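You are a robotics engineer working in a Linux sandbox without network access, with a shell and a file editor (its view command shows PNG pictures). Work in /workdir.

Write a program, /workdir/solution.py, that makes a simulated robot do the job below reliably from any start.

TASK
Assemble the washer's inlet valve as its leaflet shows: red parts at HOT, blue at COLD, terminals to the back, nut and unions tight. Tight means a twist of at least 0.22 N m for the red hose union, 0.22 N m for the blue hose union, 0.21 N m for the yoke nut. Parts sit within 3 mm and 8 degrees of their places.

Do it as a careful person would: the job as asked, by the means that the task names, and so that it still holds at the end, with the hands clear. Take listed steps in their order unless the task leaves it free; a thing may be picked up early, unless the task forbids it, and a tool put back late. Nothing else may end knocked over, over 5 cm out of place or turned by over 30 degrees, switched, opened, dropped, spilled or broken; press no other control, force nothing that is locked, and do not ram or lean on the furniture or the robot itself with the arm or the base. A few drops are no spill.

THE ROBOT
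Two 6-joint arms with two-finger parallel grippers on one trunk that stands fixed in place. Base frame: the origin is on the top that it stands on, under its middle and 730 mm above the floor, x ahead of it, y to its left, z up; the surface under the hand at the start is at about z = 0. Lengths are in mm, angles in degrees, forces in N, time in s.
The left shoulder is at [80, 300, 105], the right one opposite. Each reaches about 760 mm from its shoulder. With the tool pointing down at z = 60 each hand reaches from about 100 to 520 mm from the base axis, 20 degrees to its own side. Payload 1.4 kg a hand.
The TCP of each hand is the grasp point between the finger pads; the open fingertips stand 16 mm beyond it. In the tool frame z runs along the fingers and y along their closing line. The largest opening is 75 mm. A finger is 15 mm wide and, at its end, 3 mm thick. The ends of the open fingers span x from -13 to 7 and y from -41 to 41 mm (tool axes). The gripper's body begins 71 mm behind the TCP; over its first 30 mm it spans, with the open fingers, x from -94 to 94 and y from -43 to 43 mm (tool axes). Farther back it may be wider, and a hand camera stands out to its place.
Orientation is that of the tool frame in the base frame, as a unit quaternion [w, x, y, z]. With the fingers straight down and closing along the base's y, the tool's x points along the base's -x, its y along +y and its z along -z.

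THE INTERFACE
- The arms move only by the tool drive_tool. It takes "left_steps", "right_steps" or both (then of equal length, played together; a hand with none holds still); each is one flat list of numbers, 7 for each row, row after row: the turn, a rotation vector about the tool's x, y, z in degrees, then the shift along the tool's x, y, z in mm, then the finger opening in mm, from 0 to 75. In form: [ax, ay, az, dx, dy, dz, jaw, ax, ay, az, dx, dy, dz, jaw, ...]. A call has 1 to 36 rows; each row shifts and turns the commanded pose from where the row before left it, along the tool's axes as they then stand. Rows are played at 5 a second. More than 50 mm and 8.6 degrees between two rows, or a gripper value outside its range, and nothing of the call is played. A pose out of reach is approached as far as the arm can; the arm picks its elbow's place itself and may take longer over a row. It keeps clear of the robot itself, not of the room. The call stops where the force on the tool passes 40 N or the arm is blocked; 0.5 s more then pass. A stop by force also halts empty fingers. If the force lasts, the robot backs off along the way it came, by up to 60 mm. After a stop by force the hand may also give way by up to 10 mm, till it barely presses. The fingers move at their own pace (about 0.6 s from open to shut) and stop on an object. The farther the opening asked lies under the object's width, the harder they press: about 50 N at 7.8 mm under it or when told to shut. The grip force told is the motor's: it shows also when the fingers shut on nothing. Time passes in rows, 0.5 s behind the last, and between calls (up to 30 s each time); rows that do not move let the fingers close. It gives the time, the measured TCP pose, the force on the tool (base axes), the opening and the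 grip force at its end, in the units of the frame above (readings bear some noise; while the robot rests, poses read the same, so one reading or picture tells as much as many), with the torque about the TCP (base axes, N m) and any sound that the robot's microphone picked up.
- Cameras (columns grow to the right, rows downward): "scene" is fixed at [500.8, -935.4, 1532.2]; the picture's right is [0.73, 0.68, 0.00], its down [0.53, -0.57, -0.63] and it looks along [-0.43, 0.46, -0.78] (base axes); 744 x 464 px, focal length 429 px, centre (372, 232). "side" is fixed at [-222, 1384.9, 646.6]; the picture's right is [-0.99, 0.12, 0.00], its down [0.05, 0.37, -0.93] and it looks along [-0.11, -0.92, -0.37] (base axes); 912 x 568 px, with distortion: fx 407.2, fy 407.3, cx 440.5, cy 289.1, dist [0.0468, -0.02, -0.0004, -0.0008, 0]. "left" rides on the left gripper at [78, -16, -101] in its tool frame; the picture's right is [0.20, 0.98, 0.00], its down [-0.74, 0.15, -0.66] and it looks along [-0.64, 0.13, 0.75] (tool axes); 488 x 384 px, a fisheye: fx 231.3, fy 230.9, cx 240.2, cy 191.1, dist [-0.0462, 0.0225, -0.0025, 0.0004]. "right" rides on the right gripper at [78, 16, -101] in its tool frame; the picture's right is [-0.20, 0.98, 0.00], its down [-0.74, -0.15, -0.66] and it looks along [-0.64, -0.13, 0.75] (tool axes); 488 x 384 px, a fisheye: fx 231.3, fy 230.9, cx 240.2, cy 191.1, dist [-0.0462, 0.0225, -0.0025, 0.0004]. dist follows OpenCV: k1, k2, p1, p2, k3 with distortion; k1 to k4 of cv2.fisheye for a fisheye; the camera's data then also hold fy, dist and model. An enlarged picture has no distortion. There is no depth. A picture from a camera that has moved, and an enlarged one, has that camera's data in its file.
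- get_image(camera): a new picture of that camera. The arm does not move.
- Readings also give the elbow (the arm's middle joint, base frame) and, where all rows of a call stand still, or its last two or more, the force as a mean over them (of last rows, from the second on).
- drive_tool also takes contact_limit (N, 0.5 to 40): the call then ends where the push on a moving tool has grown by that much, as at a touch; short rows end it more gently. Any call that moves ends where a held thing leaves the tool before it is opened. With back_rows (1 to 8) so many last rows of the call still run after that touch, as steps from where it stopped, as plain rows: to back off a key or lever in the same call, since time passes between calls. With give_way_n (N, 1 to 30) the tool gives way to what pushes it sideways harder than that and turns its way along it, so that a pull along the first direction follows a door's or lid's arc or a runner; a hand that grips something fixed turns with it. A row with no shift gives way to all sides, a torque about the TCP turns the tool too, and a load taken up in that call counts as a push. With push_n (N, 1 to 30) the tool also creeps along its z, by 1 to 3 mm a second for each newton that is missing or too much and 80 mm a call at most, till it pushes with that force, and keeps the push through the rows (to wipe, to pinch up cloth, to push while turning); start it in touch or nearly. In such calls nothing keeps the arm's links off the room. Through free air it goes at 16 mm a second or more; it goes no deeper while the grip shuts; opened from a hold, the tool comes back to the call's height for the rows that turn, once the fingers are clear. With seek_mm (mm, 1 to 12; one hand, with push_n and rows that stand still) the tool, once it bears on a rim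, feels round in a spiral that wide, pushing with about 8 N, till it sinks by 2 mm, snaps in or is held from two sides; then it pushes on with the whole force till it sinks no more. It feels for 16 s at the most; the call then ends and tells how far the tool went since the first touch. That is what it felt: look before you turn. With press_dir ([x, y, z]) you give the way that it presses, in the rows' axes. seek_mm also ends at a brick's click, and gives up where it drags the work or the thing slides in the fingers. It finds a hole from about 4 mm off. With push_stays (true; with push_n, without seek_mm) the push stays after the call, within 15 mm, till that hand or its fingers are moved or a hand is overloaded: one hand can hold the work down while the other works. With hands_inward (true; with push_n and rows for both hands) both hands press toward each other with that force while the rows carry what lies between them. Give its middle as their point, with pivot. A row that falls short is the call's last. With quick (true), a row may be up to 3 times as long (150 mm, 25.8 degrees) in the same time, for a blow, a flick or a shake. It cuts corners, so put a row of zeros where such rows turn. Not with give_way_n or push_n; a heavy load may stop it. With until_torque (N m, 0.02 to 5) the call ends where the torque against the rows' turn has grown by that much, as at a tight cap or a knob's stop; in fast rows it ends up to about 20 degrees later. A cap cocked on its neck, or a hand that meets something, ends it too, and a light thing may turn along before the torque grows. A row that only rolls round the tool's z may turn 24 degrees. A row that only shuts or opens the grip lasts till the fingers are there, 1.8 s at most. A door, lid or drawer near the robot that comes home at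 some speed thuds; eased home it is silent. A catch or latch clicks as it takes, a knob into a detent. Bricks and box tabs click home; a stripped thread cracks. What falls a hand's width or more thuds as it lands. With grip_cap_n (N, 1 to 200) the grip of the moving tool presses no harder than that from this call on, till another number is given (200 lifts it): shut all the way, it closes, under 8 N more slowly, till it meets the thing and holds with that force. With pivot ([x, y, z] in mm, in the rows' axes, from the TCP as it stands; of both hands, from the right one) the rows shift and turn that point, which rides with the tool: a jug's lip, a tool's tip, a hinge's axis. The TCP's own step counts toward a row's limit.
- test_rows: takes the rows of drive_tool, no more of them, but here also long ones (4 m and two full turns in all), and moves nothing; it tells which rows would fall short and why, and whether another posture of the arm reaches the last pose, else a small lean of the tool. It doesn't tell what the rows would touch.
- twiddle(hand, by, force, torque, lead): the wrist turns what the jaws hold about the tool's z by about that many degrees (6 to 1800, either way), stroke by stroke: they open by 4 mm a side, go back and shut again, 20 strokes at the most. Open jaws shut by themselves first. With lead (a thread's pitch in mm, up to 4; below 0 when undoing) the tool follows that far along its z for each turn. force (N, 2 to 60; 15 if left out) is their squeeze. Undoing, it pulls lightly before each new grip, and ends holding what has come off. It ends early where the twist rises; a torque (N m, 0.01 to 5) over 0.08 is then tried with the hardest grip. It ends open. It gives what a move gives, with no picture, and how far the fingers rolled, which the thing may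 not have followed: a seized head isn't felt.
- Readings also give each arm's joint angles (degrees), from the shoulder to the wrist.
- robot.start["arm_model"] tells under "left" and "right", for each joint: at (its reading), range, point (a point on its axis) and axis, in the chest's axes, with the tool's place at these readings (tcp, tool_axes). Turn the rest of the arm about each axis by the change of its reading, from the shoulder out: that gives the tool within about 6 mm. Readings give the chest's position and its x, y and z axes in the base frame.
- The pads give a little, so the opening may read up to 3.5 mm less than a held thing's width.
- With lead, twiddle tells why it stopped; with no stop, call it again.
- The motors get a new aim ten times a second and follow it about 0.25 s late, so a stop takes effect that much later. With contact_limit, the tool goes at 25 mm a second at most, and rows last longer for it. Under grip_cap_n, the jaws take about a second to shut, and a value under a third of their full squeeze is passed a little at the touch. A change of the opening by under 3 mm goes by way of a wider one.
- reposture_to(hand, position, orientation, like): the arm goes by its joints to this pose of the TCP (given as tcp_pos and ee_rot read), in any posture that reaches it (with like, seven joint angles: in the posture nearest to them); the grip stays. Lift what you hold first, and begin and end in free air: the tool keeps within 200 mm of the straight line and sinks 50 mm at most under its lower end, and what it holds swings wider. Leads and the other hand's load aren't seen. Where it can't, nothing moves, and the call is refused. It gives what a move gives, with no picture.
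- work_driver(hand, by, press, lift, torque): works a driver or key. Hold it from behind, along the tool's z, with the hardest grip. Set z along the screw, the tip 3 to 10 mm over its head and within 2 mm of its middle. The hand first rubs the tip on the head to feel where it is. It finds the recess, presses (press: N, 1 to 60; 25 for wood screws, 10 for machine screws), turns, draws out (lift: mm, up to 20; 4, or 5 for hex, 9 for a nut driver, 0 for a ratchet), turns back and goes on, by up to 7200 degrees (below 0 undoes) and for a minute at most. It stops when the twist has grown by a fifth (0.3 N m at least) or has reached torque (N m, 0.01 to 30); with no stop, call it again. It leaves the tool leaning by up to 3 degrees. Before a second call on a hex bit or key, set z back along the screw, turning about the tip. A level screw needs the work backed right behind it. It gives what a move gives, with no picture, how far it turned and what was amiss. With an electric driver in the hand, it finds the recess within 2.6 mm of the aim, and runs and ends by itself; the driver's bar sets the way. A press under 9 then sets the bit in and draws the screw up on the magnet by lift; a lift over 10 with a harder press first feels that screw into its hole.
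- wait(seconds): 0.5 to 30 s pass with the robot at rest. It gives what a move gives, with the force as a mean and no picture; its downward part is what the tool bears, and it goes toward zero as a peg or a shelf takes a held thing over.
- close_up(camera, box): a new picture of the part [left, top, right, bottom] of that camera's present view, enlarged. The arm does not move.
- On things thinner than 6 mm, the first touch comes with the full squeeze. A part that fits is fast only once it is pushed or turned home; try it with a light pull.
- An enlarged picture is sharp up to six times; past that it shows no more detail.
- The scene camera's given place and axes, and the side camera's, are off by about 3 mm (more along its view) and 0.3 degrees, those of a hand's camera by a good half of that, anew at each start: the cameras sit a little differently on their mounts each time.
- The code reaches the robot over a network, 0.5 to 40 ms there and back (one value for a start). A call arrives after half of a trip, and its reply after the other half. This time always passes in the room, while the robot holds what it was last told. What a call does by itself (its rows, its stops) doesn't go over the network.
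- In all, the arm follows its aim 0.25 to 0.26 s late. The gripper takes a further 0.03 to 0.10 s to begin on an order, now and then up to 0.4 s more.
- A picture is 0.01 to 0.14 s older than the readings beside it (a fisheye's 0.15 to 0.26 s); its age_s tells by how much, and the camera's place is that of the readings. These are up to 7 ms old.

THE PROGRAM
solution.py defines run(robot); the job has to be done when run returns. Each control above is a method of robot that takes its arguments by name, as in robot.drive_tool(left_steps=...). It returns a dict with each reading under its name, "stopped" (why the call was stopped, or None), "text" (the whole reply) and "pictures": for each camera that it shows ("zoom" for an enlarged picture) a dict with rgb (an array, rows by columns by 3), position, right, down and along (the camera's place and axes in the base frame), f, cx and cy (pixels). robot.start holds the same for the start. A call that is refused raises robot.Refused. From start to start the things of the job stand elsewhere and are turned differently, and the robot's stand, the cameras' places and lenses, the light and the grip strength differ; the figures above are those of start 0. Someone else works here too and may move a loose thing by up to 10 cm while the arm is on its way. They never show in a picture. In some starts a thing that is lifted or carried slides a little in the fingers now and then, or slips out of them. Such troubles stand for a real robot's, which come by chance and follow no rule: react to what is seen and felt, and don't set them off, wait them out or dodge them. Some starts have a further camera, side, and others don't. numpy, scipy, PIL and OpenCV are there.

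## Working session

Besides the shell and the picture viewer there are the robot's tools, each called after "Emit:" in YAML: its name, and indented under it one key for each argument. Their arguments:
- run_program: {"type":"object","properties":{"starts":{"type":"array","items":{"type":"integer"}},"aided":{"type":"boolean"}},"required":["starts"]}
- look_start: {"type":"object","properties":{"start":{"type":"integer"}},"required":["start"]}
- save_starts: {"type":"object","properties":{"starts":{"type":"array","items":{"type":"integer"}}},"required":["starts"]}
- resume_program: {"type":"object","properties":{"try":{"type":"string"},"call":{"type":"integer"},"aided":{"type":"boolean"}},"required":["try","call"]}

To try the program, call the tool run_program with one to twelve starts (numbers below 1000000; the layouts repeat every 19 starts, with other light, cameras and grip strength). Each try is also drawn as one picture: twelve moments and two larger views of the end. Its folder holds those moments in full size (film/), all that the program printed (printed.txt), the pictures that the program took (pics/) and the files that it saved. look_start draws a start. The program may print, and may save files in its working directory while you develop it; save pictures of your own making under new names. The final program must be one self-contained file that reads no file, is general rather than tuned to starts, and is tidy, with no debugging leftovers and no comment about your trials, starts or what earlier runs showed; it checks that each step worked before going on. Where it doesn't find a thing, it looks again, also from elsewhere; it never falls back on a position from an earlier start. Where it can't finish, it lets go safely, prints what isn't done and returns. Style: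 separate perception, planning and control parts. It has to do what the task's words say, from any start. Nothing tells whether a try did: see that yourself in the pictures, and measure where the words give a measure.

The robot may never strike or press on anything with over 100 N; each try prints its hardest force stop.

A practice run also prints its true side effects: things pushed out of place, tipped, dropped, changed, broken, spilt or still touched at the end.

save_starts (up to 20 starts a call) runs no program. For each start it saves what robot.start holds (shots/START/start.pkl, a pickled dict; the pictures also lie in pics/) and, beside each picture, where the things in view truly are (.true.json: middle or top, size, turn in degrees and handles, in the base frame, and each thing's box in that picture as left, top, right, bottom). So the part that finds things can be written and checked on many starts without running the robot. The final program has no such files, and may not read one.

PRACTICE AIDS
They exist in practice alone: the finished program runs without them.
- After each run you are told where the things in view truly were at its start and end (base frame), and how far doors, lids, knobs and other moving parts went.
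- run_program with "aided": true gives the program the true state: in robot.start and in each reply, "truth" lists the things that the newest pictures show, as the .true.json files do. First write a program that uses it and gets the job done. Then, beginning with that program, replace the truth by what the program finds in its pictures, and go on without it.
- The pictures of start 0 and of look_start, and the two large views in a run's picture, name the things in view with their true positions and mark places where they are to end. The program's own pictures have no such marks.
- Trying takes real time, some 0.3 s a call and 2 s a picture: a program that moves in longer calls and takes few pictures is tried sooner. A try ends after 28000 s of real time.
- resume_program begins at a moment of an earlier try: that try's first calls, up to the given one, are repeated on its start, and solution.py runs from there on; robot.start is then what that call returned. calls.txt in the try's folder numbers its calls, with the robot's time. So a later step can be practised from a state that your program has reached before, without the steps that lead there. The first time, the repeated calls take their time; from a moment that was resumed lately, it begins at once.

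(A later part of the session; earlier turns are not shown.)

```bash
cd /workdir && cat src/e_pictures.py src/f_finding.py
```

```text
# =============================================================================
# Perception: views, and fitting a shape to the edges in them
# =============================================================================

class Lens:
    """Projects between a camera's own frame and its pixels."""

    def __init__(self, f, centre, k=None):
        self.f, self.centre, self.k, self.fisheye = np.array(f), np.array(centre), k, k is not None

    @classmethod
    def of(cls, picture):
        f, centre = [picture['f'], picture.get('fy', picture['f'])], np.array([picture['cx'], picture['cy']])
        return cls(f, centre - 0.5, picture['dist']) if picture.get('model') == 'fisheye' else cls(f, centre - 0.2)

    def _bent(self, theta):
        return theta * np.polyval(np.r_[self.k[::-1], 1.0], theta ** 2)

    def project(self, points):
        xy, z = points[..., :2], points[..., 2:]
        if not self.fisheye:
            return self.centre + self.f * xy / np.maximum(z, 1e-3)
        return self.centre + self.f * unit(xy) * self._bent(np.arctan2(norm(xy)[..., None], z))

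    def rays(self, pixels):
        xy = (np.asarray(pixels, float) - self.centre) / self.f
        if not self.fisheye:
            return unit(np.concatenate([xy, np.ones_like(xy[..., :1])], -1))
        theta = r = norm(xy)[..., None]
        for _ in range(8):
            theta = theta + r - self._bent(theta)
        return np.concatenate([unit(xy) * np.sin(theta), np.cos(theta)], -1)


def lab_colours(rgb):
    return cv2.cvtColor(rgb.astype(np.float32) / 255, cv2.COLOR_RGB2Lab)


def colour_gradients(lab, blur):
    """The x and y gradients of lightness and of the two colour channels."""
    smooth = np.dstack([cv2.GaussianBlur(lab[..., 0], (0, 0), blur),
                        cv2.GaussianBlur(lab[..., 1:], (0, 0), max(blur, 1.2))])
    return [cv2.Sobel(smooth, cv2.CV_32F, dx, 1 - dx, scale=0.125) for dx in (1, 0)]


def clarity(gradient):
    """How clear an edge is, from 0 to 1."""
    return gradient ** 2 / (gradient ** 2 + 1)


class View:
    """A picture, where its camera stood, and the (shape, pose) pairs that may block its sight."""

    def __init__(self, rgb, lens, camera, blockers, valid):
        self.rgb, self.lens, self.camera, self.blockers = rgb, lens, camera, blockers
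        self.valid = cv2.erode(np.uint8(valid), np.ones((5, 5)), borderValue=0)
        self._gradients = {}

    @classmethod
    def whole(cls, picture, camera, blockers):
        """The view of a fisheye picture; its corners are dark."""
        lens, (rows, columns) = Lens.of(picture), np.indices(picture['rgb'].shape[:2])
        return cls(picture['rgb'], lens, camera, blockers, np.hypot(columns - lens.centre[0], rows - lens.centre[1]) < 236)

    @classmethod
    def enlarged(cls, picture, camera, blockers, axis, half_angle):
        """The view of an enlarged picture, as if the camera had been turned to look along an axis."""
        R, f = swing(UP, axis), 0.97 * picture['f'] / axis[2] ** 1.5
        size = int(2 * f * np.tan(half_angle))
        lens = Lens([f, f], [size / 2, size / 2])
        pixels = np.float32([[0, 0], [size, 0], [size, size], [0, size]]) / 2 + size / 4
        warp = cv2.getPerspectiveTransform(np.float32(Lens.of(picture).project(lens.rays(pixels) @ R.T)), pixels)
        rgb = cv2.warpPerspective(picture['rgb'], warp, (size, size), flags=cv2.INTER_CUBIC, borderMode=cv2.BORDER_REPLICATE)
        valid = cv2.warpPerspective(np.ones(picture['rgb'].shape[:2], np.uint8), warp, (size, size))
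        return cls(rgb, lens, camera @ pose(R=R), blockers, valid)

    @property
    def eye(self):
        return self.camera[:3, 3]

    def behind(self, blockers):
        view = copy(self)
        view.blockers = self.blockers + blockers
        return view

    def project(self, points):
        return self.lens.project(apply(inverse(self.camera), points))

    def rays(self, pixels):
        return rotate(self.camera, self.lens.rays(pixels))

    def on_level(self, pixels, z):
        rays = self.rays(pixels)
        return self.eye + rays * (z - self.eye[2]) / np.minimum(rays[..., 2:], -1e-3)

    def scale(self, point):
        """Pixels per mm at a point."""
        return self.lens.f[0] / norm(point - self.eye)

    def shows(self, points):
        pixels = np.clip(np.round(self.project(points)), 0, np.array(self.valid.shape[::-1]) - 1).astype(int)
        seen = (self.valid[pixels[:, 1], pixels[:, 0]] > 0) & ((points - self.eye) @ self.camera[:3, 2] > 10)
        for shape, T in self.blockers:
            back = inverse(T)
            seen[seen] = ~shape.hides(apply(back, self.eye), apply(back, points[seen]))
        return seen

    def outline(self, shape, T, spacing):
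        """The visible edges of a shape: points, their pixels, normals there, and lengths in pixels."""
        points, tangents, lengths = shape.edges(apply(inverse(T), self.eye), spacing)
        points, tangents = apply(T, points), rotate(T, tangents)
        seen = self.shows(points)
        pixels = self.project(points[seen])
        along = (self.project(points[seen] + 0.01 * tangents[seen]) - pixels) / 0.01
        return points[seen], pixels, unit(along) @ [[0, 1], [-1, 0]], norm(along) * lengths[seen]

    def edges_across(self, pixels, normals, reach):
        """Along each normal: where edges lie, and how clear each is, from 0 to 1."""
        blur = 0.7 if reach < 5 else 1.2
        if blur not in self._gradients:
            self._gradients[blur] = colour_gradients(lab_colours(self.rgb), blur)
        step = np.clip(reach / 10, 0.25, 1.0)
        offsets = np.arange(-2 * reach, 2 * reach + step, step)
        x, y = np.float32(pixels.T[..., None] + offsets * normals.T[..., None])
        gx, gy = (cv2.remap(g, x, y, cv2.INTER_CUBIC) for g in self._gradients[blur])
        nx, ny = np.float32(normals.T[..., None, None])
        across = norm(gx * nx + gy * ny) * cv2.remap(self.valid, x, y, cv2.INTER_NEAREST)
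        strength = np.maximum(across - norm(gy * nx - gx * ny), 0)[:, 1:-1]
        before, here, after = across[:, :-2], across[:, 1:-1], across[:, 2:]
        peak = (here > before) & (here >= after)
        places = offsets[1:-1] + peak * step * (before - after) / np.minimum(2 * (before + after - 2 * here), -1e-6)
        return places, peak * clarity(strength)


class EdgeSearch:
    """The edges of one view that lie near a shape's outline, and how a step of the shape moves that."""

    def __init__(self, view, shape, T, reach):
        scale = view.scale(apply(T, shape.middle))
        self.reach = np.clip(reach * scale, 2.0, 24.0)
        self.points, pixels, normals, lengths = view.outline(shape, T, max(8 / scale, shape.radius / 40))
        self.weights = np.minimum(lengths / 8, 1)
        moved = view.project(self.points[:, None] + 0.01 * np.eye(3)) - pixels[:, None]
        slopes = np.sum(moved * normals[:, None], 2) / 0.01
        self.jacobian = np.c_[slopes, np.radians(np.cross(self.points - T[:3, 3], slopes))]
        if len(pixels):
            self.places, self.clarity = view.edges_across(pixels, normals, self.reach)

    def pull(self, step, narrowing):
        """Where the edges draw each outline point after a step, how firmly, and how well it lies on one."""
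        spread = max(self.reach * narrowing, 0.6)
        shares = self.clarity * np.exp(-0.5 * ((self.places - (self.jacobian @ step)[:, None]) / spread) ** 2)
        total = shares.sum(1)
        firmness = self.weights * total / (total + 0.15) / spread ** 2
        return (shares * self.places).sum(1) / (total + 1e-9), firmness, shares.max(1)


class Fit:
    """The pose at which a shape best lies on the edges in some views.

    doubt is the covariance of the guess; reaches tell how far edges are sought, pass by pass.
    score is the share of the outline that lies on edges; information is the inverse covariance.
    """

    def __init__(self, shape, guess, views, doubt, reaches=(2.0, 1.0, 0.5, 0.3), start=None):
        self.pose, self.score = guess if start is None else start, 0.0
        self.information = prior = np.linalg.inv(doubt)
        for reach in reaches:
            searches = [EdgeSearch(view, shape, self.pose, reach) for view in views]
            searches = [search for search in searches if search.weights.sum() > 3]
            if not searches:
                self.score = 0.0
                return
            J, step = np.vstack([search.jacobian for search in searches]), np.zeros(6)
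            held_back = prior @ difference(guess, self.pose)
            for narrowing in np.geomspace(1, 0.25, 7):
                targets, firmness, matches = np.hstack([search.pull(step, narrowing) for search in searches])
                self.information = (J.T * firmness) @ J + prior
                step = np.linalg.solve(self.information, (J.T * firmness) @ targets + held_back)
            self.pose = nudged(self.pose, step)
            self.score = np.average(matches, weights=np.hstack([search.weights for search in searches]))


def doubt(shift, angle, axes=np.eye(3)):
    """The covariance of a pose from its standard deviations along and about some axes."""
    basis = np.kron(np.eye(2), axes[:3, :3])
    return basis @ np.diag(np.r_[np.broadcast_to(shift, 3), np.broadcast_to(angle, 3)] ** 2.0) @ basis.T


# =============================================================================
# Perception: finding things
# =============================================================================

def camera_mount(picture, read_tool, opening):
    """The camera's pose in the tool frame, set right by where it sees the fingers."""
    axes = Rotation.from_matrix(np.column_stack([picture[key] for key in ('right', 'down', 'along')])).as_matrix()
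    told = inverse(read_tool) @ pose(picture['position'], axes)
    fit = Fit(fingers(opening), np.eye(4), [View.whole(picture, told, [])], doubt(3, 0.1), (2.5, 1.5, 1, 0.7))
    return inverse(fit.pose) @ told if fit.score > 0.3 else told


CONVINCING = 0.54

# Each paint as the logarithms of its red and of its blue over its green.
PAINTS = {'wood': (0.24, -0.33), 'grey': (0.03, -0.03), 'yellow': (0.2, -0.66), 'orange': (0.62, -0.54),
          'red': (0.85, -0.2), 'blue': (-0.3, 0.4)}


class Clues:
    """A view's edges by direction, and its paints, on a grid of cells; known outlines are left out."""

    CELL, RIM, DIRECTIONS = 0.7, 95, np.arange(0, 180, 15)

    def __init__(self, view, point, known=()):
        self.view, self.cell = view, self.CELL * view.scale(point)
        rgb, valid = (cv2.resize(image, None, fx=1 / self.cell, fy=1 / self.cell, interpolation=cv2.INTER_AREA)
                      for image in (view.rgb, view.valid))
        gx, gy = colour_gradients(lab_colours(rgb), 0.7)
        across = np.float32([norm(gx * cos(a) + gy * sin(a)) for a in self.DIRECTIONS])
        self.size, counted = np.array(valid.shape[::-1]), np.array([valid] * len(across))
        for shape, T in known:
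            _, pixels, normals, _ = view.outline(shape, T, 1.5)
            for cell, direction in zip(self.cells(pixels).tolist(), self.directions(normals)):
                for k in range(direction - 2, direction + 3):
                    cv2.circle(counted[k % len(counted)], cell, 5, 0, -1)
        self.edges = clarity(np.maximum(across - 1.5 * np.roll(across, 6, 0), 0)) * counted
        logs, brightness = np.log(cv2.GaussianBlur(rgb, (0, 0), 0.7) + 6.0), rgb.max(-1)
        nearest = norm((logs[..., ::2] - logs[..., 1:2])[:, :, None] - list(PAINTS.values())).argmin(-1)
        self.paints = {name: nearest == k for k, name in enumerate(PAINTS)}
        grey, dark = self.paints['grey'], brightness < 0.6 * np.percentile(brightness, 75)
        self.paints.update(black=dark, grey=grey & (brightness > 0.4 * np.percentile(brightness, 75)), steel=grey & (brightness > 40))
        layers = [*enumerate(self.edges - 0.25 * counted), *((name, (mask - 0.7) * valid) for name, mask in self.paints.items())]
        self.layers = {key: np.pad(np.float32(layer), self.RIM) for key, layer in layers}

    def cells(self, pixels):
        return np.clip((pixels + 0.5) / self.cell, 0, self.size - 1).astype(int)

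    def directions(self, normals):
        return np.round(heading(normals) / 15).astype(int) % len(self.DIRECTIONS)

    def patches(self, shape, T):
        """Cells, paints and areas of a shape's visible skin. Steel mirrors its surroundings unless it faces up."""
        points, normals, paints = shape.skin
        eye = apply(inverse(T), self.view.eye)
        facing = np.sum(normals * unit(eye - points), 1)
        seen = (facing > 0.3) & ((paints != 'steel') | (rotate(T, normals)[:, 2] > 0.8))
        seen[seen] = ~shape.hides(eye, points[seen]) & self.view.shows(apply(T, points[seen]))
        return self.cells(self.view.project(apply(T, points[seen]))), paints[seen], facing[seen] * PATCH ** 2

    def likeness(self, kind, T):
        """The share of a part's main paint that shows where it should."""
        cells, paints, areas = self.patches(kind.shape, T)
        areas = areas * (paints == kind.paint)
        return self.paints[kind.paint][cells[:, 1], cells[:, 0]] @ areas / max(areas.sum(), 1)

    def painted_area(self, paint, point, radius):
        (x, y), (rows, columns) = self.cells(self.view.project(point)), np.indices(self.size[::-1])
        return self.paints[paint][np.hypot(columns - x, rows - y) < radius / self.CELL].sum() * self.CELL ** 2

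    def slide(self, shape, T, reach):
        """The evidence for a shape at its best place on the same level within reach, and its pose there."""
        view, reach = self.view, min(int(reach / self.CELL), self.RIM)
        _, pixels, normals, lengths = view.outline(shape, T, 2.5)
        cells, paints, areas = self.patches(shape, T)
        total = np.zeros((2 * reach + 1, 2 * reach + 1), np.float32)
        for (x, y), key, weight in zip(np.vstack([self.cells(pixels), cells]) + self.RIM, [*self.directions(normals), *paints],
                                       np.float32(np.r_[lengths / self.cell * self.CELL, 0.1 * areas])):
            total += weight * self.layers[key][y - reach:y + reach + 1, x - reach:x + reach + 1]
        middle, (row, column) = apply(T, shape.middle), np.unravel_index(total.argmax(), total.shape)
        place = view.on_level(view.project(middle) + self.cell * np.array([column - reach, row - reach]), middle[2])
        return total.max(), shifted(T, place - middle)

    def busy_pixels(self):
        """Pixels round which edges run in more than one direction, the busiest first."""
        sums = np.array([cv2.GaussianBlur(np.maximum(layer - 0.3, 0), (0, 0), 5 / self.CELL) for layer in np.float32(self.edges)])
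        busy = sums.sum(0) - np.abs(np.tensordot(np.exp(2j * np.radians(self.DIRECTIONS)), sums, 1))
        rows, columns = np.nonzero((busy > 0.22) & (busy == cv2.dilate(busy, np.ones((21, 21)))))
        return (np.c_[columns, rows][np.argsort(-busy[rows, columns])] + 0.5) * self.cell - 0.5


def best_fit(shape, guess, views, covariance, enough, reaches=(2, 1, 0.5, 0.3)):
    """A fit from the guess; unless that scores enough, also from the likeliest poses within the doubt."""
    best = Fit(shape, guess, views, covariance, reaches)
    reach, scatter = 3 * np.sqrt(np.diag(covariance)[:3].max()), RANDOM.multivariate_normal(np.zeros(6), covariance, 30)
    for view in views:
        if best.score < enough:
            clues = Clues(view, apply(guess, shape.middle))
            slid = [clues.slide(shape, T, reach) for T in [guess, *nudged(guess, scatter)]]
            for _, start in slid[:1] + sorted(slid[1:], key=lambda found: -found[0])[:4]:
                fit = Fit(shape, guess, views, covariance, reaches, start)
                best = fit if fit.score > best.score + 0.02 else best
    return best


def unexplained(view, point, bench):
    """Points round which a view shows more than the fixtures would, the most striking first."""
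    pixels = Clues(view, point, [(VALVE, bench.valve), (BOARD, bench.board), (RESTS, bench.board)]).busy_pixels()
    pixels = pixels[view.behind([(LEAFLET, bench.board), (STAND, np.eye(4))]).shows(view.on_level(pixels, 0))]
    high, low = view.on_level(pixels, VALVE_TOP + 8), view.on_level(pixels, BOARD_TOP + 10)
    return np.where((bench.ground.height(high) >= VALVE_TOP)[:, None], high, low)


def attitudes(kind, tilts):
    """Poses of a part that cover all its looks at some tilts, each with its lowest point at height 0."""
    spins = np.arange(0, kind.period, min(15, 400 / kind.shape.radius) if kind.period > 15 else 15)
    poses = pose(R=np.array([turn('z', a) @ turn('x', tilt) @ turn('z', b) for tilt in tilts
                             for a in np.linspace(0, 360, int(sin(tilt) * 20) + 1, endpoint=False)
                             for b in (range(0, kind.period, 90) if tilt == 90 else spins - a)]))
    return grounded(kind, poses)


def supported(kind, T, level, ground):
    """Whether there is ground at this level under a part's lowest points."""
    vertices = apply(T, kind.shape.vertices)
    foot = vertices[vertices[:, 2] < vertices[:, 2].min() + 1]
    return level in ground.heights_near(foot.mean(0), 3 + 0.7 * norm(foot - foot.mean(0)).max())


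def guesses(clues, kind, point, ground, standing):
    """The likeliest poses of a part near a point: standing, or else lying or leaning on a ledge."""
    view, shape, found = clues.view, kind.shape, []
    reach = 8 + 0.9 * shape.radius
    levels = ground.heights_near(point, reach + 15) & {0, BOARD_TOP, REST_TOP, VALVE_TOP}
    for level in levels:
        leans = [lean for lean in (20, 42) if level < max(levels) and sin(lean) * shape.radius < 20]
        tilts = [0] if standing else [*kind.rests[1:], *leans]
        for T in raised(attitudes(kind, tilts), level) if tilts else []:
            middle = apply(T, shape.middle)
            evidence, T = clues.slide(shape, shifted(T, view.on_level(view.project(point), middle[2]) - middle), reach)
            if supported(kind, T, level, ground):
                found.append((evidence, T))
    return [T for _, T in sorted(found, key=lambda guess: -guess[0])[:4]]


def recognise(view, point, kinds, bench, known, expected=None, leeway=10):
    """The part that best accounts for what a view shows near a point, beside the known shapes; or None.

    A part that is expected there is known by its outline alone, all others by their paint too.
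    """
    clues = Clues(view.behind(known), point, known + [(VALVE, bench.valve), (BOARD, bench.board)])
    kinds = [kind for kind in kinds
             if clues.painted_area(kind.paint, point, kind.shape.radius + 10) > 0.15 * kind.shape.radius ** 2]

    def appraise(kind, guess, by_outline):
        shape, level = kind.shape, tilt(guess) < 3
        fit = Fit(shape, guess, [clues.view], doubt((3, 3, 1), (0.3, 0.3, 8) if level else 4), (2, 1, 0.6, 0.4))
        evidence, trust = clues.slide(shape, fit.pose, 0)[0], fit.score - (0 if level else 0.12)
        clear = fit.score > 0.4 and evidence > (2 if level else 25) + 0.05 * shape.radius ** 2
        alike = by_outline and trust > CONVINCING or clues.likeness(kind, fit.pose) > np.clip(1 - fit.score, 0.35, 0.55)
        there = norm(view.project(apply(fit.pose, kind.cloud)) - view.project(point)).min() < leeway * view.scale(point)
        return [(evidence * trust, Thing(kind, fit.pose, trust))] if clear and alike and there else []

    found, best = [], None
    for guess in [expected.pose, clues.slide(expected.kind.shape, expected.pose, 8)[1]] if expected else []:
        found += appraise(expected.kind, guess, True)
    for standing in (True, False):
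        for kind in kinds:
            for guess in guesses(clues, kind, point, bench.ground, standing):
                found += appraise(kind, guess, False)
        best = max(found, key=lambda merit_and_thing: merit_and_thing[0], default=(0, None))[1]
        if best and best.trust > CONVINCING:
            break
    return best


def blobs(mask, least):
    stats, middles = cv2.connectedComponentsWithStats(np.uint8(mask))[2:]
    return middles[1:][stats[1:, cv2.CC_STAT_AREA] >= least]


def find_valve(view, shape):
    """Fits the valve's shape wherever a red and a blue patch lie as far apart as the rings of its inlets."""
    r, g, b = np.moveaxis(cv2.GaussianBlur(view.rgb, (0, 0), 0.8) + 1.0, 2, 0)
    reds = view.on_level(blobs((r > 2.0 * g) & (r > 45), 15), VALVE_TOP)
    blues = view.on_level(blobs((b > 1.7 * r) & (b > 45), 15), VALVE_TOP)
    best = None
    for red in reds:
        for blue in blues[np.abs(norm(blues - red) - 2 * INLET_Y) < 25]:
            guess = pose((red + blue) / 2, turn('z', heading(red - blue) - 90)) @ pose([-INLET_X, 0, 0])
            fit = best_fit(shape, guess, [view], doubt((12, 12, 8), 4), 0.7, (6, 3, 1.5, 1))
            best = fit if best is None or fit.score > best.score else best
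    return best if best is not None and best.score > 0.45 else None
```

```bash
cd /workdir && sed -n 36,66p src/c_robot_model.py; cat src/g_calibration.py src/h_planning.py src/i_transfers.py
```

```text
    points = np.cumsum(np.insert(links, 0, [SHOULDER_OUT, 0, SHOULDER_Z], -2), -2)
    return apply(pose(arm_base(side), turn('z', q[..., 0])), points)


def forward(side, q):
    R = turn('z', q[..., 0]) @ turn('y', link_slopes(q)[..., 2]) @ turn('x', q[..., 4]) @ turn('z', q[..., 5])
    return pose(joint_points(side, q)[..., 3, :] + R @ WRIST_TO_TCP, R)


def joints(side, T):
    """The joint angles for a tool pose; out of reach, the elbow comes out past its limit."""
    wrist = T[..., :3, 3] - rotate(T, WRIST_TO_TCP) - arm_base(side)
    swivel = heading(wrist)
    R = turn('z', -swivel) @ T[..., :3, :3]
    slope = arctan(R[..., 0, 2], R[..., 2, 2]) % 360
    out = norm(wrist[..., :2]) - SHOULDER_OUT - LINKS[2] * sin(slope)
    up = wrist[..., 2] - SHOULDER_Z - LINKS[2] * cos(slope)
    upper, fore = LINKS[:2]
    bend = np.degrees(np.arccos(np.clip((out ** 2 + up ** 2 - upper ** 2 - fore ** 2) / (2 * upper * fore), -1, 1)))
    shoulder = arctan(out, up) - arctan(fore * sin(bend), upper + fore * cos(bend))
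    return np.stack([swivel, shoulder, bend + ELBOW_ZERO, slope - shoulder - bend - ELBOW_ZERO,
                     arctan(-R[..., 1, 2], norm(R[..., 1, :2])), arctan(R[..., 1, 0], R[..., 1, 1])], -1)


def joint_room(q):
    """How far the joints are from the nearest limit."""
    return np.minimum(q - JOINT_LIMITS[:, 0], JOINT_LIMITS[:, 1] - q).min(-1)


@lru_cache(maxsize=None)
def hand_outline(side):
# =============================================================================
# Perception: where the arms truly are, learnt from their sightings of the valve
# =============================================================================

class Calibration:
    """The stand may lean; each arm has joint offsets, joint flex under its weight, and an offset of the tool."""

    USUAL = np.r_[np.zeros(6), 0, 0, 0, 0.5, 1.2, 0, -0.7, 0, 0, 0, 0, 0]
    SPREAD = np.r_[1, 1, 1.5, 2.5, 2.5, 2, 0.01, 0.1, 0.15, 0.5, 0.7, 0.01, 0.7, 0.7, 0.7, 0.3, 0.3, 0.3]

    def __init__(self):
        self.errors = {side: self.USUAL for side in SIDES.values()}
        self.stand, self.valve, self.sightings = np.eye(4), None, []

    def tool(self, side, q):
        """The tool's true pose at these joint readings."""
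        errors = self.errors[side]
        return self.stand @ forward(side, q + errors[:6] + errors[6:12] * weight_torques(q)) @ nudged(np.eye(4), errors[12:])

    def readings(self, side, tool):
        """The joint readings at which the tool truly has this pose."""
        errors = self.errors[side]
        q = joints(side, inverse(self.stand) @ tool @ inverse(nudged(np.eye(4), errors[12:]))) - errors[:6]
        return q - errors[6:12] * weight_torques(q - errors[6:12] * weight_torques(q))

    def learn(self, side, q, fit):
        """Takes in a fit of the valve that was made with the present errors at these joint readings."""
        covariance = 2 * np.linalg.inv(fit.information) + doubt(0.35, 0.12)
        weight = np.linalg.cholesky(np.linalg.inv(covariance)).T
        self.sightings.append((side, q, inverse(self.tool(side, q)) @ fit.pose, weight))
        sides, qs, seen, weights = map(np.array, zip(*self.sightings))

        def adopt(x):
            self.valve = pose([x[0], x[1], VALVE_TOP], turn('z', x[2]))
            self.stand = pose([0, 0, x[3]], rotation(np.r_[x[4:6], 0]))
            self.errors = dict(zip(SIDES.values(), x[6:].reshape(2, -1)))

        def residuals(x):
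            adopt(x)
            out = [x[2:6] / [20, 3, 1, 1]]
            for side, errors in self.errors.items():
                mine = sides == side
                out.append((errors - self.USUAL) / self.SPREAD)
                if mine.any():
                    off = difference(self.tool(side, qs[mine]) @ seen[mine], self.valve)
                    off = (weights[mine] @ off[..., None])[..., 0]
                    out.append((off / (1 + (norm(off)[:, None] / 5) ** 2) ** 0.25).ravel())
            return np.concatenate(out)

        valve = fit.pose if self.valve is None else self.valve
        guess = np.concatenate([valve[:2, 3], [heading(valve[:3, 0]), self.stand[2, 3]],
                                rotation_vector(self.stand[:3, :3])[:2], *self.errors.values()])
        adopt(least_squares(residuals, guess, method='lm', ftol=1e-4, x_scale=1.0).x)


# =============================================================================
# Planning: free space
# =============================================================================

TALLEST_LOOSE = 62.0


@lru_cache(maxsize=None)
def hand_clouds(side, opening):
    """Points on the fingers, and on the rest of the hand with its camera."""
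    tips = fingers(opening)
    near, far = tips.cloud(2.5), tips.cloud(6)
    return (np.vstack([tips.vertices, near[near[:, 2] > 2], far]),
            np.vstack([PALM.vertices, PALM.cloud(12), CAMERAS[side].vertices, CAMERAS[side].cloud(10)]))


def hand_clearance(relief, side, tools, opening, headroom=np.inf):
    tips, body = hand_clouds(side, round(opening))
    return np.minimum(relief.clearance(tools, tips, headroom), 1.5 * relief.clearance(tools, body) - 4)


def between(a, b):
    """Joint readings from one posture to another, in small steps."""
    return np.linspace(a, b, int(np.abs(b - a).max() / 1.5) + 2)


def plan_route(arm, goal, opening, relief):
    """Joint readings over the start and over a goal, between which the hand clears everything; or None.

    The hand rises as it is, and takes on the new opening as it crosses over.
    """
    ends = np.array([arm.q, goal])
    tools, load = arm.tool_at(ends), arm.load_cloud()
    tips = np.vstack([fingers(arm.jaw).vertices, fingers(opening).vertices, load])

    def leg(a, b, openings):
        path = arm.tool_at(between(a, b))
        room = np.min([relief.clearance(path, load), *(hand_clearance(relief, arm.side, path, width) for width in openings)], 0)
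        return path, room, norm(np.diff(path[:, :3, 3], axis=0)) @ (1 + np.maximum(18 - room[1:], 0) ** 2 / 10)

    best, least = None, np.inf
    for height in (0, *(TALLEST_LOOSE + np.array([8, 25, 45, 70, 100, 140]))):
        lifts = np.maximum(height - apply(tools, tips)[..., 2].min(1), 0)
        above = np.where(lifts[:, None] > 1, within_limits(arm.readings_for(raised(tools, lifts))), ends)
        _, rising, rise = leg(ends[0], above[0], [arm.jaw])
        path, crossing, cross = leg(*above, {arm.jaw, opening})
        _, sinking, sink = leg(above[1], ends[1], [opening])
        under_way = path[norm(path[:, None, :2, 3] - tools[:, :2, 3]).min(1) > 20]
        clear = crossing.min() >= 5 and sinking.min() >= 0 and rising[np.argmax(rising >= 0):].min() >= 0
        if clear and np.all(apply(under_way, tips)[..., 2] > TALLEST_LOOSE) and rise + cross + sink < least:
            best, least = above, rise + cross + sink
    return best


def lookouts(arm, point, distances, rolls, leans, cants=(0,)):
    """Tool poses whose camera has a point in the free part of its picture."""
    distance, roll, lean, cant = grid(distances, rolls, leans, cants)
    R = hand_axes(heading(point - arm_base(arm.side)) + roll, lean, cant)
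    sight = arm.mount[:3, 3] + np.outer(distance, unit([-0.33, 0.1 * arm.side, 0.94]))
    return pose(point - rotate(R, sight), R)


def usable(arm, tools, relief, margin=12):
    """Which tool poses are within reach and clear of everything."""
    good = (freedom(arm.side, arm.readings_for(tools)) > 3) & (tools[:, 2, 3] > TALLEST_LOOSE + 35)
    if good.any():
        good[good] = hand_clearance(relief, arm.side, tools[good], WIDE_OPEN) >= margin
    return good


def watch_post(arm, valve, relief):
    """A tool pose from which an arm sees the seats from its own side and leaves the valve to the other."""
    distance, bearing, rise, yaw, lean, cant = grid([300, 340, 380, 420], [50, 60], [30, 38], range(-10, 60, 10),
                                                    [0, 15, 30], [-20, 0, 20])
    eyes = apply(valve, distance[:, None] * np.c_[-cos(bearing) * cos(rise), arm.side * sin(bearing) * cos(rise), sin(rise)])
    R = hand_axes(heading(valve[:3, 0]) - arm.side * yaw, lean, cant)
    tools = pose(eyes - rotate(R, arm.mount[:3, 3]), R)
    seats = apply(valve, np.column_stack(grid([-55, 55], [-70, 0, 70], [0, 70])))
    hand = apply(inverse(valve) @ tools, np.vstack([PALM.vertices, fingers(NARROW).vertices]))
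    apart = (arm.side * hand[..., 1]).min(1)
    good = usable(arm, tools, relief, 18) & arm.sees(tools, seats, NARROW).all(1) & (apart > 175)
    cost = distance - 0.5 * np.minimum(apart, 220) + 0.3 * np.abs(cant) - bearing + rise
    return tools[np.argmin(np.where(good, cost, np.inf))] if good.any() else None


def hover(arm, tool, relief):
    """A tool pose over another one with the open fingers clear of everything, as far as the arm reaches."""
    lowest = apply(tool, fingers(WIDE_OPEN).vertices)[:, 2].min()
    distances = max(TALLEST_LOOSE + 8 - lowest, 35) + np.array([[0], [20], [45]])
    tools = arm.tool_at(within_limits(arm.readings_for(backed_off(tool, distances))))
    room = np.minimum(hand_clearance(relief, arm.side, tools, WIDE_OPEN), relief.clearance(tools, FINGERTIP[None]) + 5)
    return tools[np.argmax(np.minimum(room, 8))]


def varied(arm, tools, count):
    """So many of the tool poses, as unlike each other in posture as can be, in the order of a short tour."""
    q = arm.readings_for(tools)
    chosen = [np.argmin(norm(q - arm.q))]
    while len(chosen) < min(count, len(q)):
        chosen.append(np.argmax(norm(q[:, None] - q[chosen]).min(1)))
    tour = [chosen.pop(0)]
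    while chosen:
        tour.append(chosen.pop(np.argmin(norm(q[chosen] - q[tour[-1]]))))
    return tools[tour]


def search_points(bench, margin):
    """Points on and round the board at which parts may lie within reach."""
    x, y = grid(np.arange(-205 - margin, 126 + margin, 20.0), np.arange(-380 - margin, 381 + margin, 20.0))
    points = apply(bench.board, np.c_[x, y, np.zeros(len(x))])
    points[:, 2] = bench.ground.height(points) + 10.0
    reach = np.min([norm(points - arm_base(side)) for side in SIDES.values()], 0)
    return points[(points[:, 0] > 90) & (points[:, 2] < VALVE_TOP + 15) & (reach > 75) & (reach < 610)]


def in_plain_view(eyes, points):
    """Which points are near enough to each eye, and seen steeply enough."""
    rays = eyes[..., None, :] - points
    return (norm(rays) < 430) & (angle_between(rays, UP) < 42)


def plan_look(arm, points, worth, relief, blockers):
    """The tool pose from which the camera sees the greatest worth of points, and that worth."""
    bearing, out, height, lean, roll = grid(range(-60, 46, 15), [120, 200, 280, 360, 440], [130, 190, 250],
                                            [-10, 10, 30], [-80, -40, 0, 40, 80])
    bearing, out, roll = (bearing + RANDOM.uniform(-7, 7)) * arm.side, out + RANDOM.uniform(-30, 30), roll + RANDOM.uniform(-20, 20)
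    tools = pose(arm_base(arm.side) + np.c_[out * cos(bearing), out * sin(bearing), height],
                 turn('z', bearing) @ turn('y', -lean) @ turn('z', roll) @ DOWN)
    tools = tools[(np.abs(tools[:, 1, 3]) < 520) & (tools[:, 0, 3] > 130)]
    tools = tools[usable(arm, tools, relief, 18)]
    eyes, q = (tools @ arm.mount)[:, :3, 3], arm.readings_for(tools)
    seen = in_plain_view(eyes, points)
    ease = np.exp(-np.abs(q - arm.q).max(1) / 400)
    rough = np.argsort(-(seen @ worth) * ease)[:150]
    seen = seen[rough] & arm.sees(tools[rough], points, NARROW)
    best, most = None, 0.0
    for k in np.argsort(-(seen @ worth) * ease[rough])[:12]:
        i = rough[k]
        view = View.whole(arm.first_picture, tools[i] @ arm.mount, blockers + [(links(arm.side, q[i]), np.eye(4))])
        gain = worth[seen[k]] @ view.shows(points[seen[k]]) * ease[i]
        if gain > most:
            best, most = tools[i], gain
    return best, most


# =============================================================================
# Planning: which arm takes a part how, and where to
# =============================================================================

JAW_PLAY, STROKE_PLAY = 7.0, 18.0
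SPINS = np.arange(0, 360, 15)

# grip: the tool's pose in the part's frame; goal: the part's seat if final, else a pose on the board;
# stroke: how far a threaded part can be turned from there in one go.
Transfer = namedtuple('Transfer', 'arm hold grip goal final stroke', defaults=(0,))


def backed_off(tools, distance):
    """Tool poses drawn up along the planes of their finger pads."""
    closing = tools[..., :3, 1]
    return shifted(tools, distance * unit(UP - closing * closing[..., 2:]))


def efforts(arm, holds, tools, relief, lift, play=JAW_PLAY, reserve=2.0):
    """How awkward it is to hold a part at these tool poses, one row for each grip, and to rise from there."""
    lean = 180 - tilt(tools)
    good = (lean < 48) & (np.abs(tools[..., 2, 1]) < sin(30))
    room, clearance = np.full(good.shape, reserve), np.zeros(good.shape)
    good[good] = joint_room(arm.readings_for(tools[good])) > 2
    room[good] = np.min([freedom(arm.side, arm.readings_for(backed_off(tools[good], up))) for up in (0, lift)], 0)
    for hold in set(holds):
        chosen = (room > reserve) & np.array([other == hold for other in holds])[:, None]
        if chosen.any():
            clearance[chosen] = hand_clearance(relief, arm.side, tools[chosen], hold.width + play, headroom=-0.5)
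    with np.errstate(divide='ignore'):
        return 20 / np.maximum(room - reserve, 0) + 6 / np.maximum(clearance - 0.5, 0) + (lean / 20) ** 2


def seating(arm, step, seat, relief):
    """For each grip: the least effort at the seat, the part's spin there, and the stroke for a thread."""
    kind, lift = step.kind, step.entry - step.drop + 10
    spins = SPINS if step.twist else SPINS[SPINS % kind.period == 0]
    tools = raised(seat, step.drop) @ spin(spins) @ kind.grips[:, None]
    costs = efforts(arm, kind.holds, tools, relief, lift, STROKE_PLAY if step.twist else JAW_PLAY)
    if not step.twist:
        return costs.min(1), spins[costs.argmin(1)], np.zeros(len(costs))
    strokes = np.array([60, 120, 180])
    costs = np.hstack([np.max([np.roll(costs, k, 1) for k in range(stroke // 15 + 1)], 0) + 720 / stroke for stroke in strokes])
    best = costs.argmin(1)
    return costs.min(1) - 6, spins[best % len(spins)], strokes[best // len(spins)]


def free_spots(bench, relief, count):
    """Poses on bare board that both arms reach, with the most room around them."""
    x, y = grid(np.arange(-190, 0, 6.0), np.arange(-260, 261, 6.0))
    points = apply(bench.board, np.c_[x, y, np.full(len(x), BOARD_TOP - VALVE_TOP)])
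    bare = np.uint8(relief.levels[0] == BOARD_TOP)
    room = cv2.distanceTransform(bare, cv2.DIST_L2, 3)[relief.cells(points)]
    reach = np.max([norm(points - arm_base(side)) for side in SIDES.values()], 0)
    merit, spots = np.minimum(room, 45) - 0.1 * np.maximum(reach - 400, 0), []
    for _ in range(count):
        spots.append(points[np.argmax(merit)])
        merit[norm(points - spots[-1]) < 50] = -np.inf
    return pose(np.array(spots))


def set_downs(kind, grips):
    """For each grip, the most upright pose in which the hand can put a part on a level, and its tilt."""
    lean = arctan(grips[:, 2, 0], -grips[:, 2, 2])
    tipped = np.sign(lean) * np.maximum(np.abs(lean) - 35, 0)
    return grounded(kind, pose(R=rotation(grips[:, :3, 1] * -tipped[:, None]))), np.abs(tipped)


def pinches(part):
    """Grips from any side on a part as it lies, good enough to carry it, and their holds."""
    hold, axes = part.kind.holds[-1], hand_axes(*grid(SPINS, range(-45, 46, 15)))
    tips = pose(apply(part.pose, [0, 0, (hold.low + hold.high) / 2]), axes) @ pose([0, 0, 3.5])
    grips, holds = [], []
    for tool in inverse(part.pose) @ tips @ pose(-FINGERTIP):
        x, y, _ = apply(inverse(tool), part.kind.cloud).T
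        y = y[(-22 < x) & (x < 9)]
        grips.append(tool @ pose([0, (y.min() + y.max()) / 2, 0]))
        holds.append(hold._replace(width=2 * np.ceil(np.ptp(y) / 2), exact=False))
    for hold, grip in zip(part.kind.holds, part.kind.grips):
        grips += list(spin(SPINS[SPINS % part.kind.period == 0]) @ grip)
        holds += [hold._replace(exact=False)] * (len(grips) - len(holds))
    return np.array(grips), holds


class TransferPlanner:
    """Finds the easiest way to a part's seat, or else to a spot on the board from which there is one.

    The favourite arm is preferred, and after each mishap other grips are.
    """

    def __init__(self, arms, bench, part, step, mishaps, favourite):
        self.arms, self.bench, self.part, self.kind, self.seat = arms, bench, part, part.kind, bench.seat(step)
        self.relief, self.mishaps, self.favourite = Relief(bench.shapes(without=part)), mishaps, favourite
        self.alike = spin(SPINS[SPINS % self.kind.period == 0])
        self.picks = {arm: self.pick_efforts(arm, part.pose) for arm in arms}
        self.seatings = {arm: seating(arm, step, self.seat, self.relief) for arm in arms}
        self.set_down, tipped = set_downs(self.kind, self.kind.grips)
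        self.toppling = 4 + (tipped / self.kind.tipping) ** 2 * 30 + 20 * (tipped > 0.8 * self.kind.tipping)
        self.toppling[tipped > max(tilt(part.pose) - 30, 0)] = np.inf

    def best(self):
        """The transfer to begin with, or None."""
        options = []
        for ways, good_enough in ((self.seating, 10), (self.standing_up, 50), (self.moving_over, np.inf)):
            options += ways()
            if min(cost for cost, _ in options) < good_enough:
                return min(options, key=lambda option: option[0] - 5 * (option[1].arm is self.favourite))[1]
        return None

    def pick_efforts(self, arm, place):
        return efforts(arm, self.kind.holds, place @ self.alike @ self.kind.grips[:, None], self.relief, 40)

    def whims(self, arm, count):
        return 2 * self.mishaps * np.random.default_rng([self.mishaps, self.arms.index(arm)]).random(count)

    def option(self, arm, costs, goals, final):
        """The cost and the transfer of the best grip, given each grip's cost after the pick and its goal."""
        costs = costs + self.picks[arm].min(1) + self.whims(arm, len(costs))
        i = np.argmin(costs)
        spun = self.alike[self.picks[arm][i].argmin()]
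        return costs[i], Transfer(arm, self.kind.holds[i], spun @ self.kind.grips[i], goals[i] @ inverse(spun), final,
                                  self.seatings[arm][2][i])

    def seating(self):
        return [self.option(arm, costs, self.seat @ spin(spins), True) for arm, (costs, spins, _) in self.seatings.items()]

    def standing_up(self):
        kind = self.kind
        for spot in free_spots(self.bench, self.relief, 2):
            stands = spot @ spin(SPINS)
            onward = np.min([efforts(arm, kind.holds, stands @ kind.grips[:, None], self.relief, 40) + costs[:, None]
                             for arm, (costs, _, _) in self.seatings.items()], (0, 1))
            onward = np.tile(onward.reshape(len(self.alike), -1).min(0), len(self.alike))
            for arm in self.arms:
                costs = efforts(arm, kind.holds, stands @ (self.set_down @ kind.grips)[:, None], self.relief, 20) + onward
                yield self.option(arm, costs.min(1) + self.toppling, stands[costs.argmin(1)] @ self.set_down, False)

    def moving_over(self):
        """Laying the part down as it lies now, at a spot and in a heading where it is easier to take."""
        part, (grips, holds) = self.part, pinches(self.part)
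        places = free_spots(self.bench, self.relief, 1) @ spin(SPINS[::2]) @ grounded(part.kind, pose(R=part.pose[:3, :3]))
        onward = np.array([min((self.pick_efforts(arm, place).min(1) + np.minimum(self.toppling + 12, costs)).min()
                               for arm, (costs, _, _) in self.seatings.items()) for place in places])
        skew = np.minimum(((90 - angle_between(grips[:, :3, 1], UP)) / 12) ** 2, 15)
        for arm in self.arms:
            picks = efforts(arm, holds, part.pose @ grips[:, None], self.relief, 30, reserve=-1.0)[:, 0]
            picks += skew + self.whims(arm, len(skew))
            for i in np.argsort(picks)[:25]:
                costs = picks[i] + efforts(arm, [holds[i]], places[None] @ grips[i], self.relief, 20)[0] + onward + 10
                yield costs.min(), Transfer(arm, holds[i], grips[i], places[costs.argmin()], False)


def plan_set_down(arm, bench, relief):
    """A tool pose that puts the part in the hand on bare board, or None."""
    grip = inverse(arm.load_pose)
    tools = (free_spots(bench, relief, 3)[:, None] @ spin(SPINS) @ set_downs(arm.load.kind, grip[None])[0] @ grip).reshape(-1, 4, 4)
    tools = raised(tools, np.maximum(BOARD_TOP + 0.5 - apply(tools, fingers(arm.opening).vertices)[..., 2].min(1), 0))
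    good = freedom(arm.side, arm.readings_for(np.array([tools, raised(tools, 20)]))).min(0) > 2
    good &= hand_clearance(relief, arm.side, tools, arm.opening + JAW_PLAY, headroom=-2) >= 2
    return tools[np.argmin(np.where(good, norm(arm.readings_for(tools) - arm.q), np.inf))] if good.any() else None


def roomy_opening(arm, tool, width, relief):
    """The widest of some openings round a part that leaves the fingers clear of its neighbours."""
    for play in (28, 20, 13):
        if hand_clearance(relief, arm.side, tool[None], width + play + 6, headroom=-0.5)[0] > 0:
            return width + play
    return width + JAW_PLAY
```

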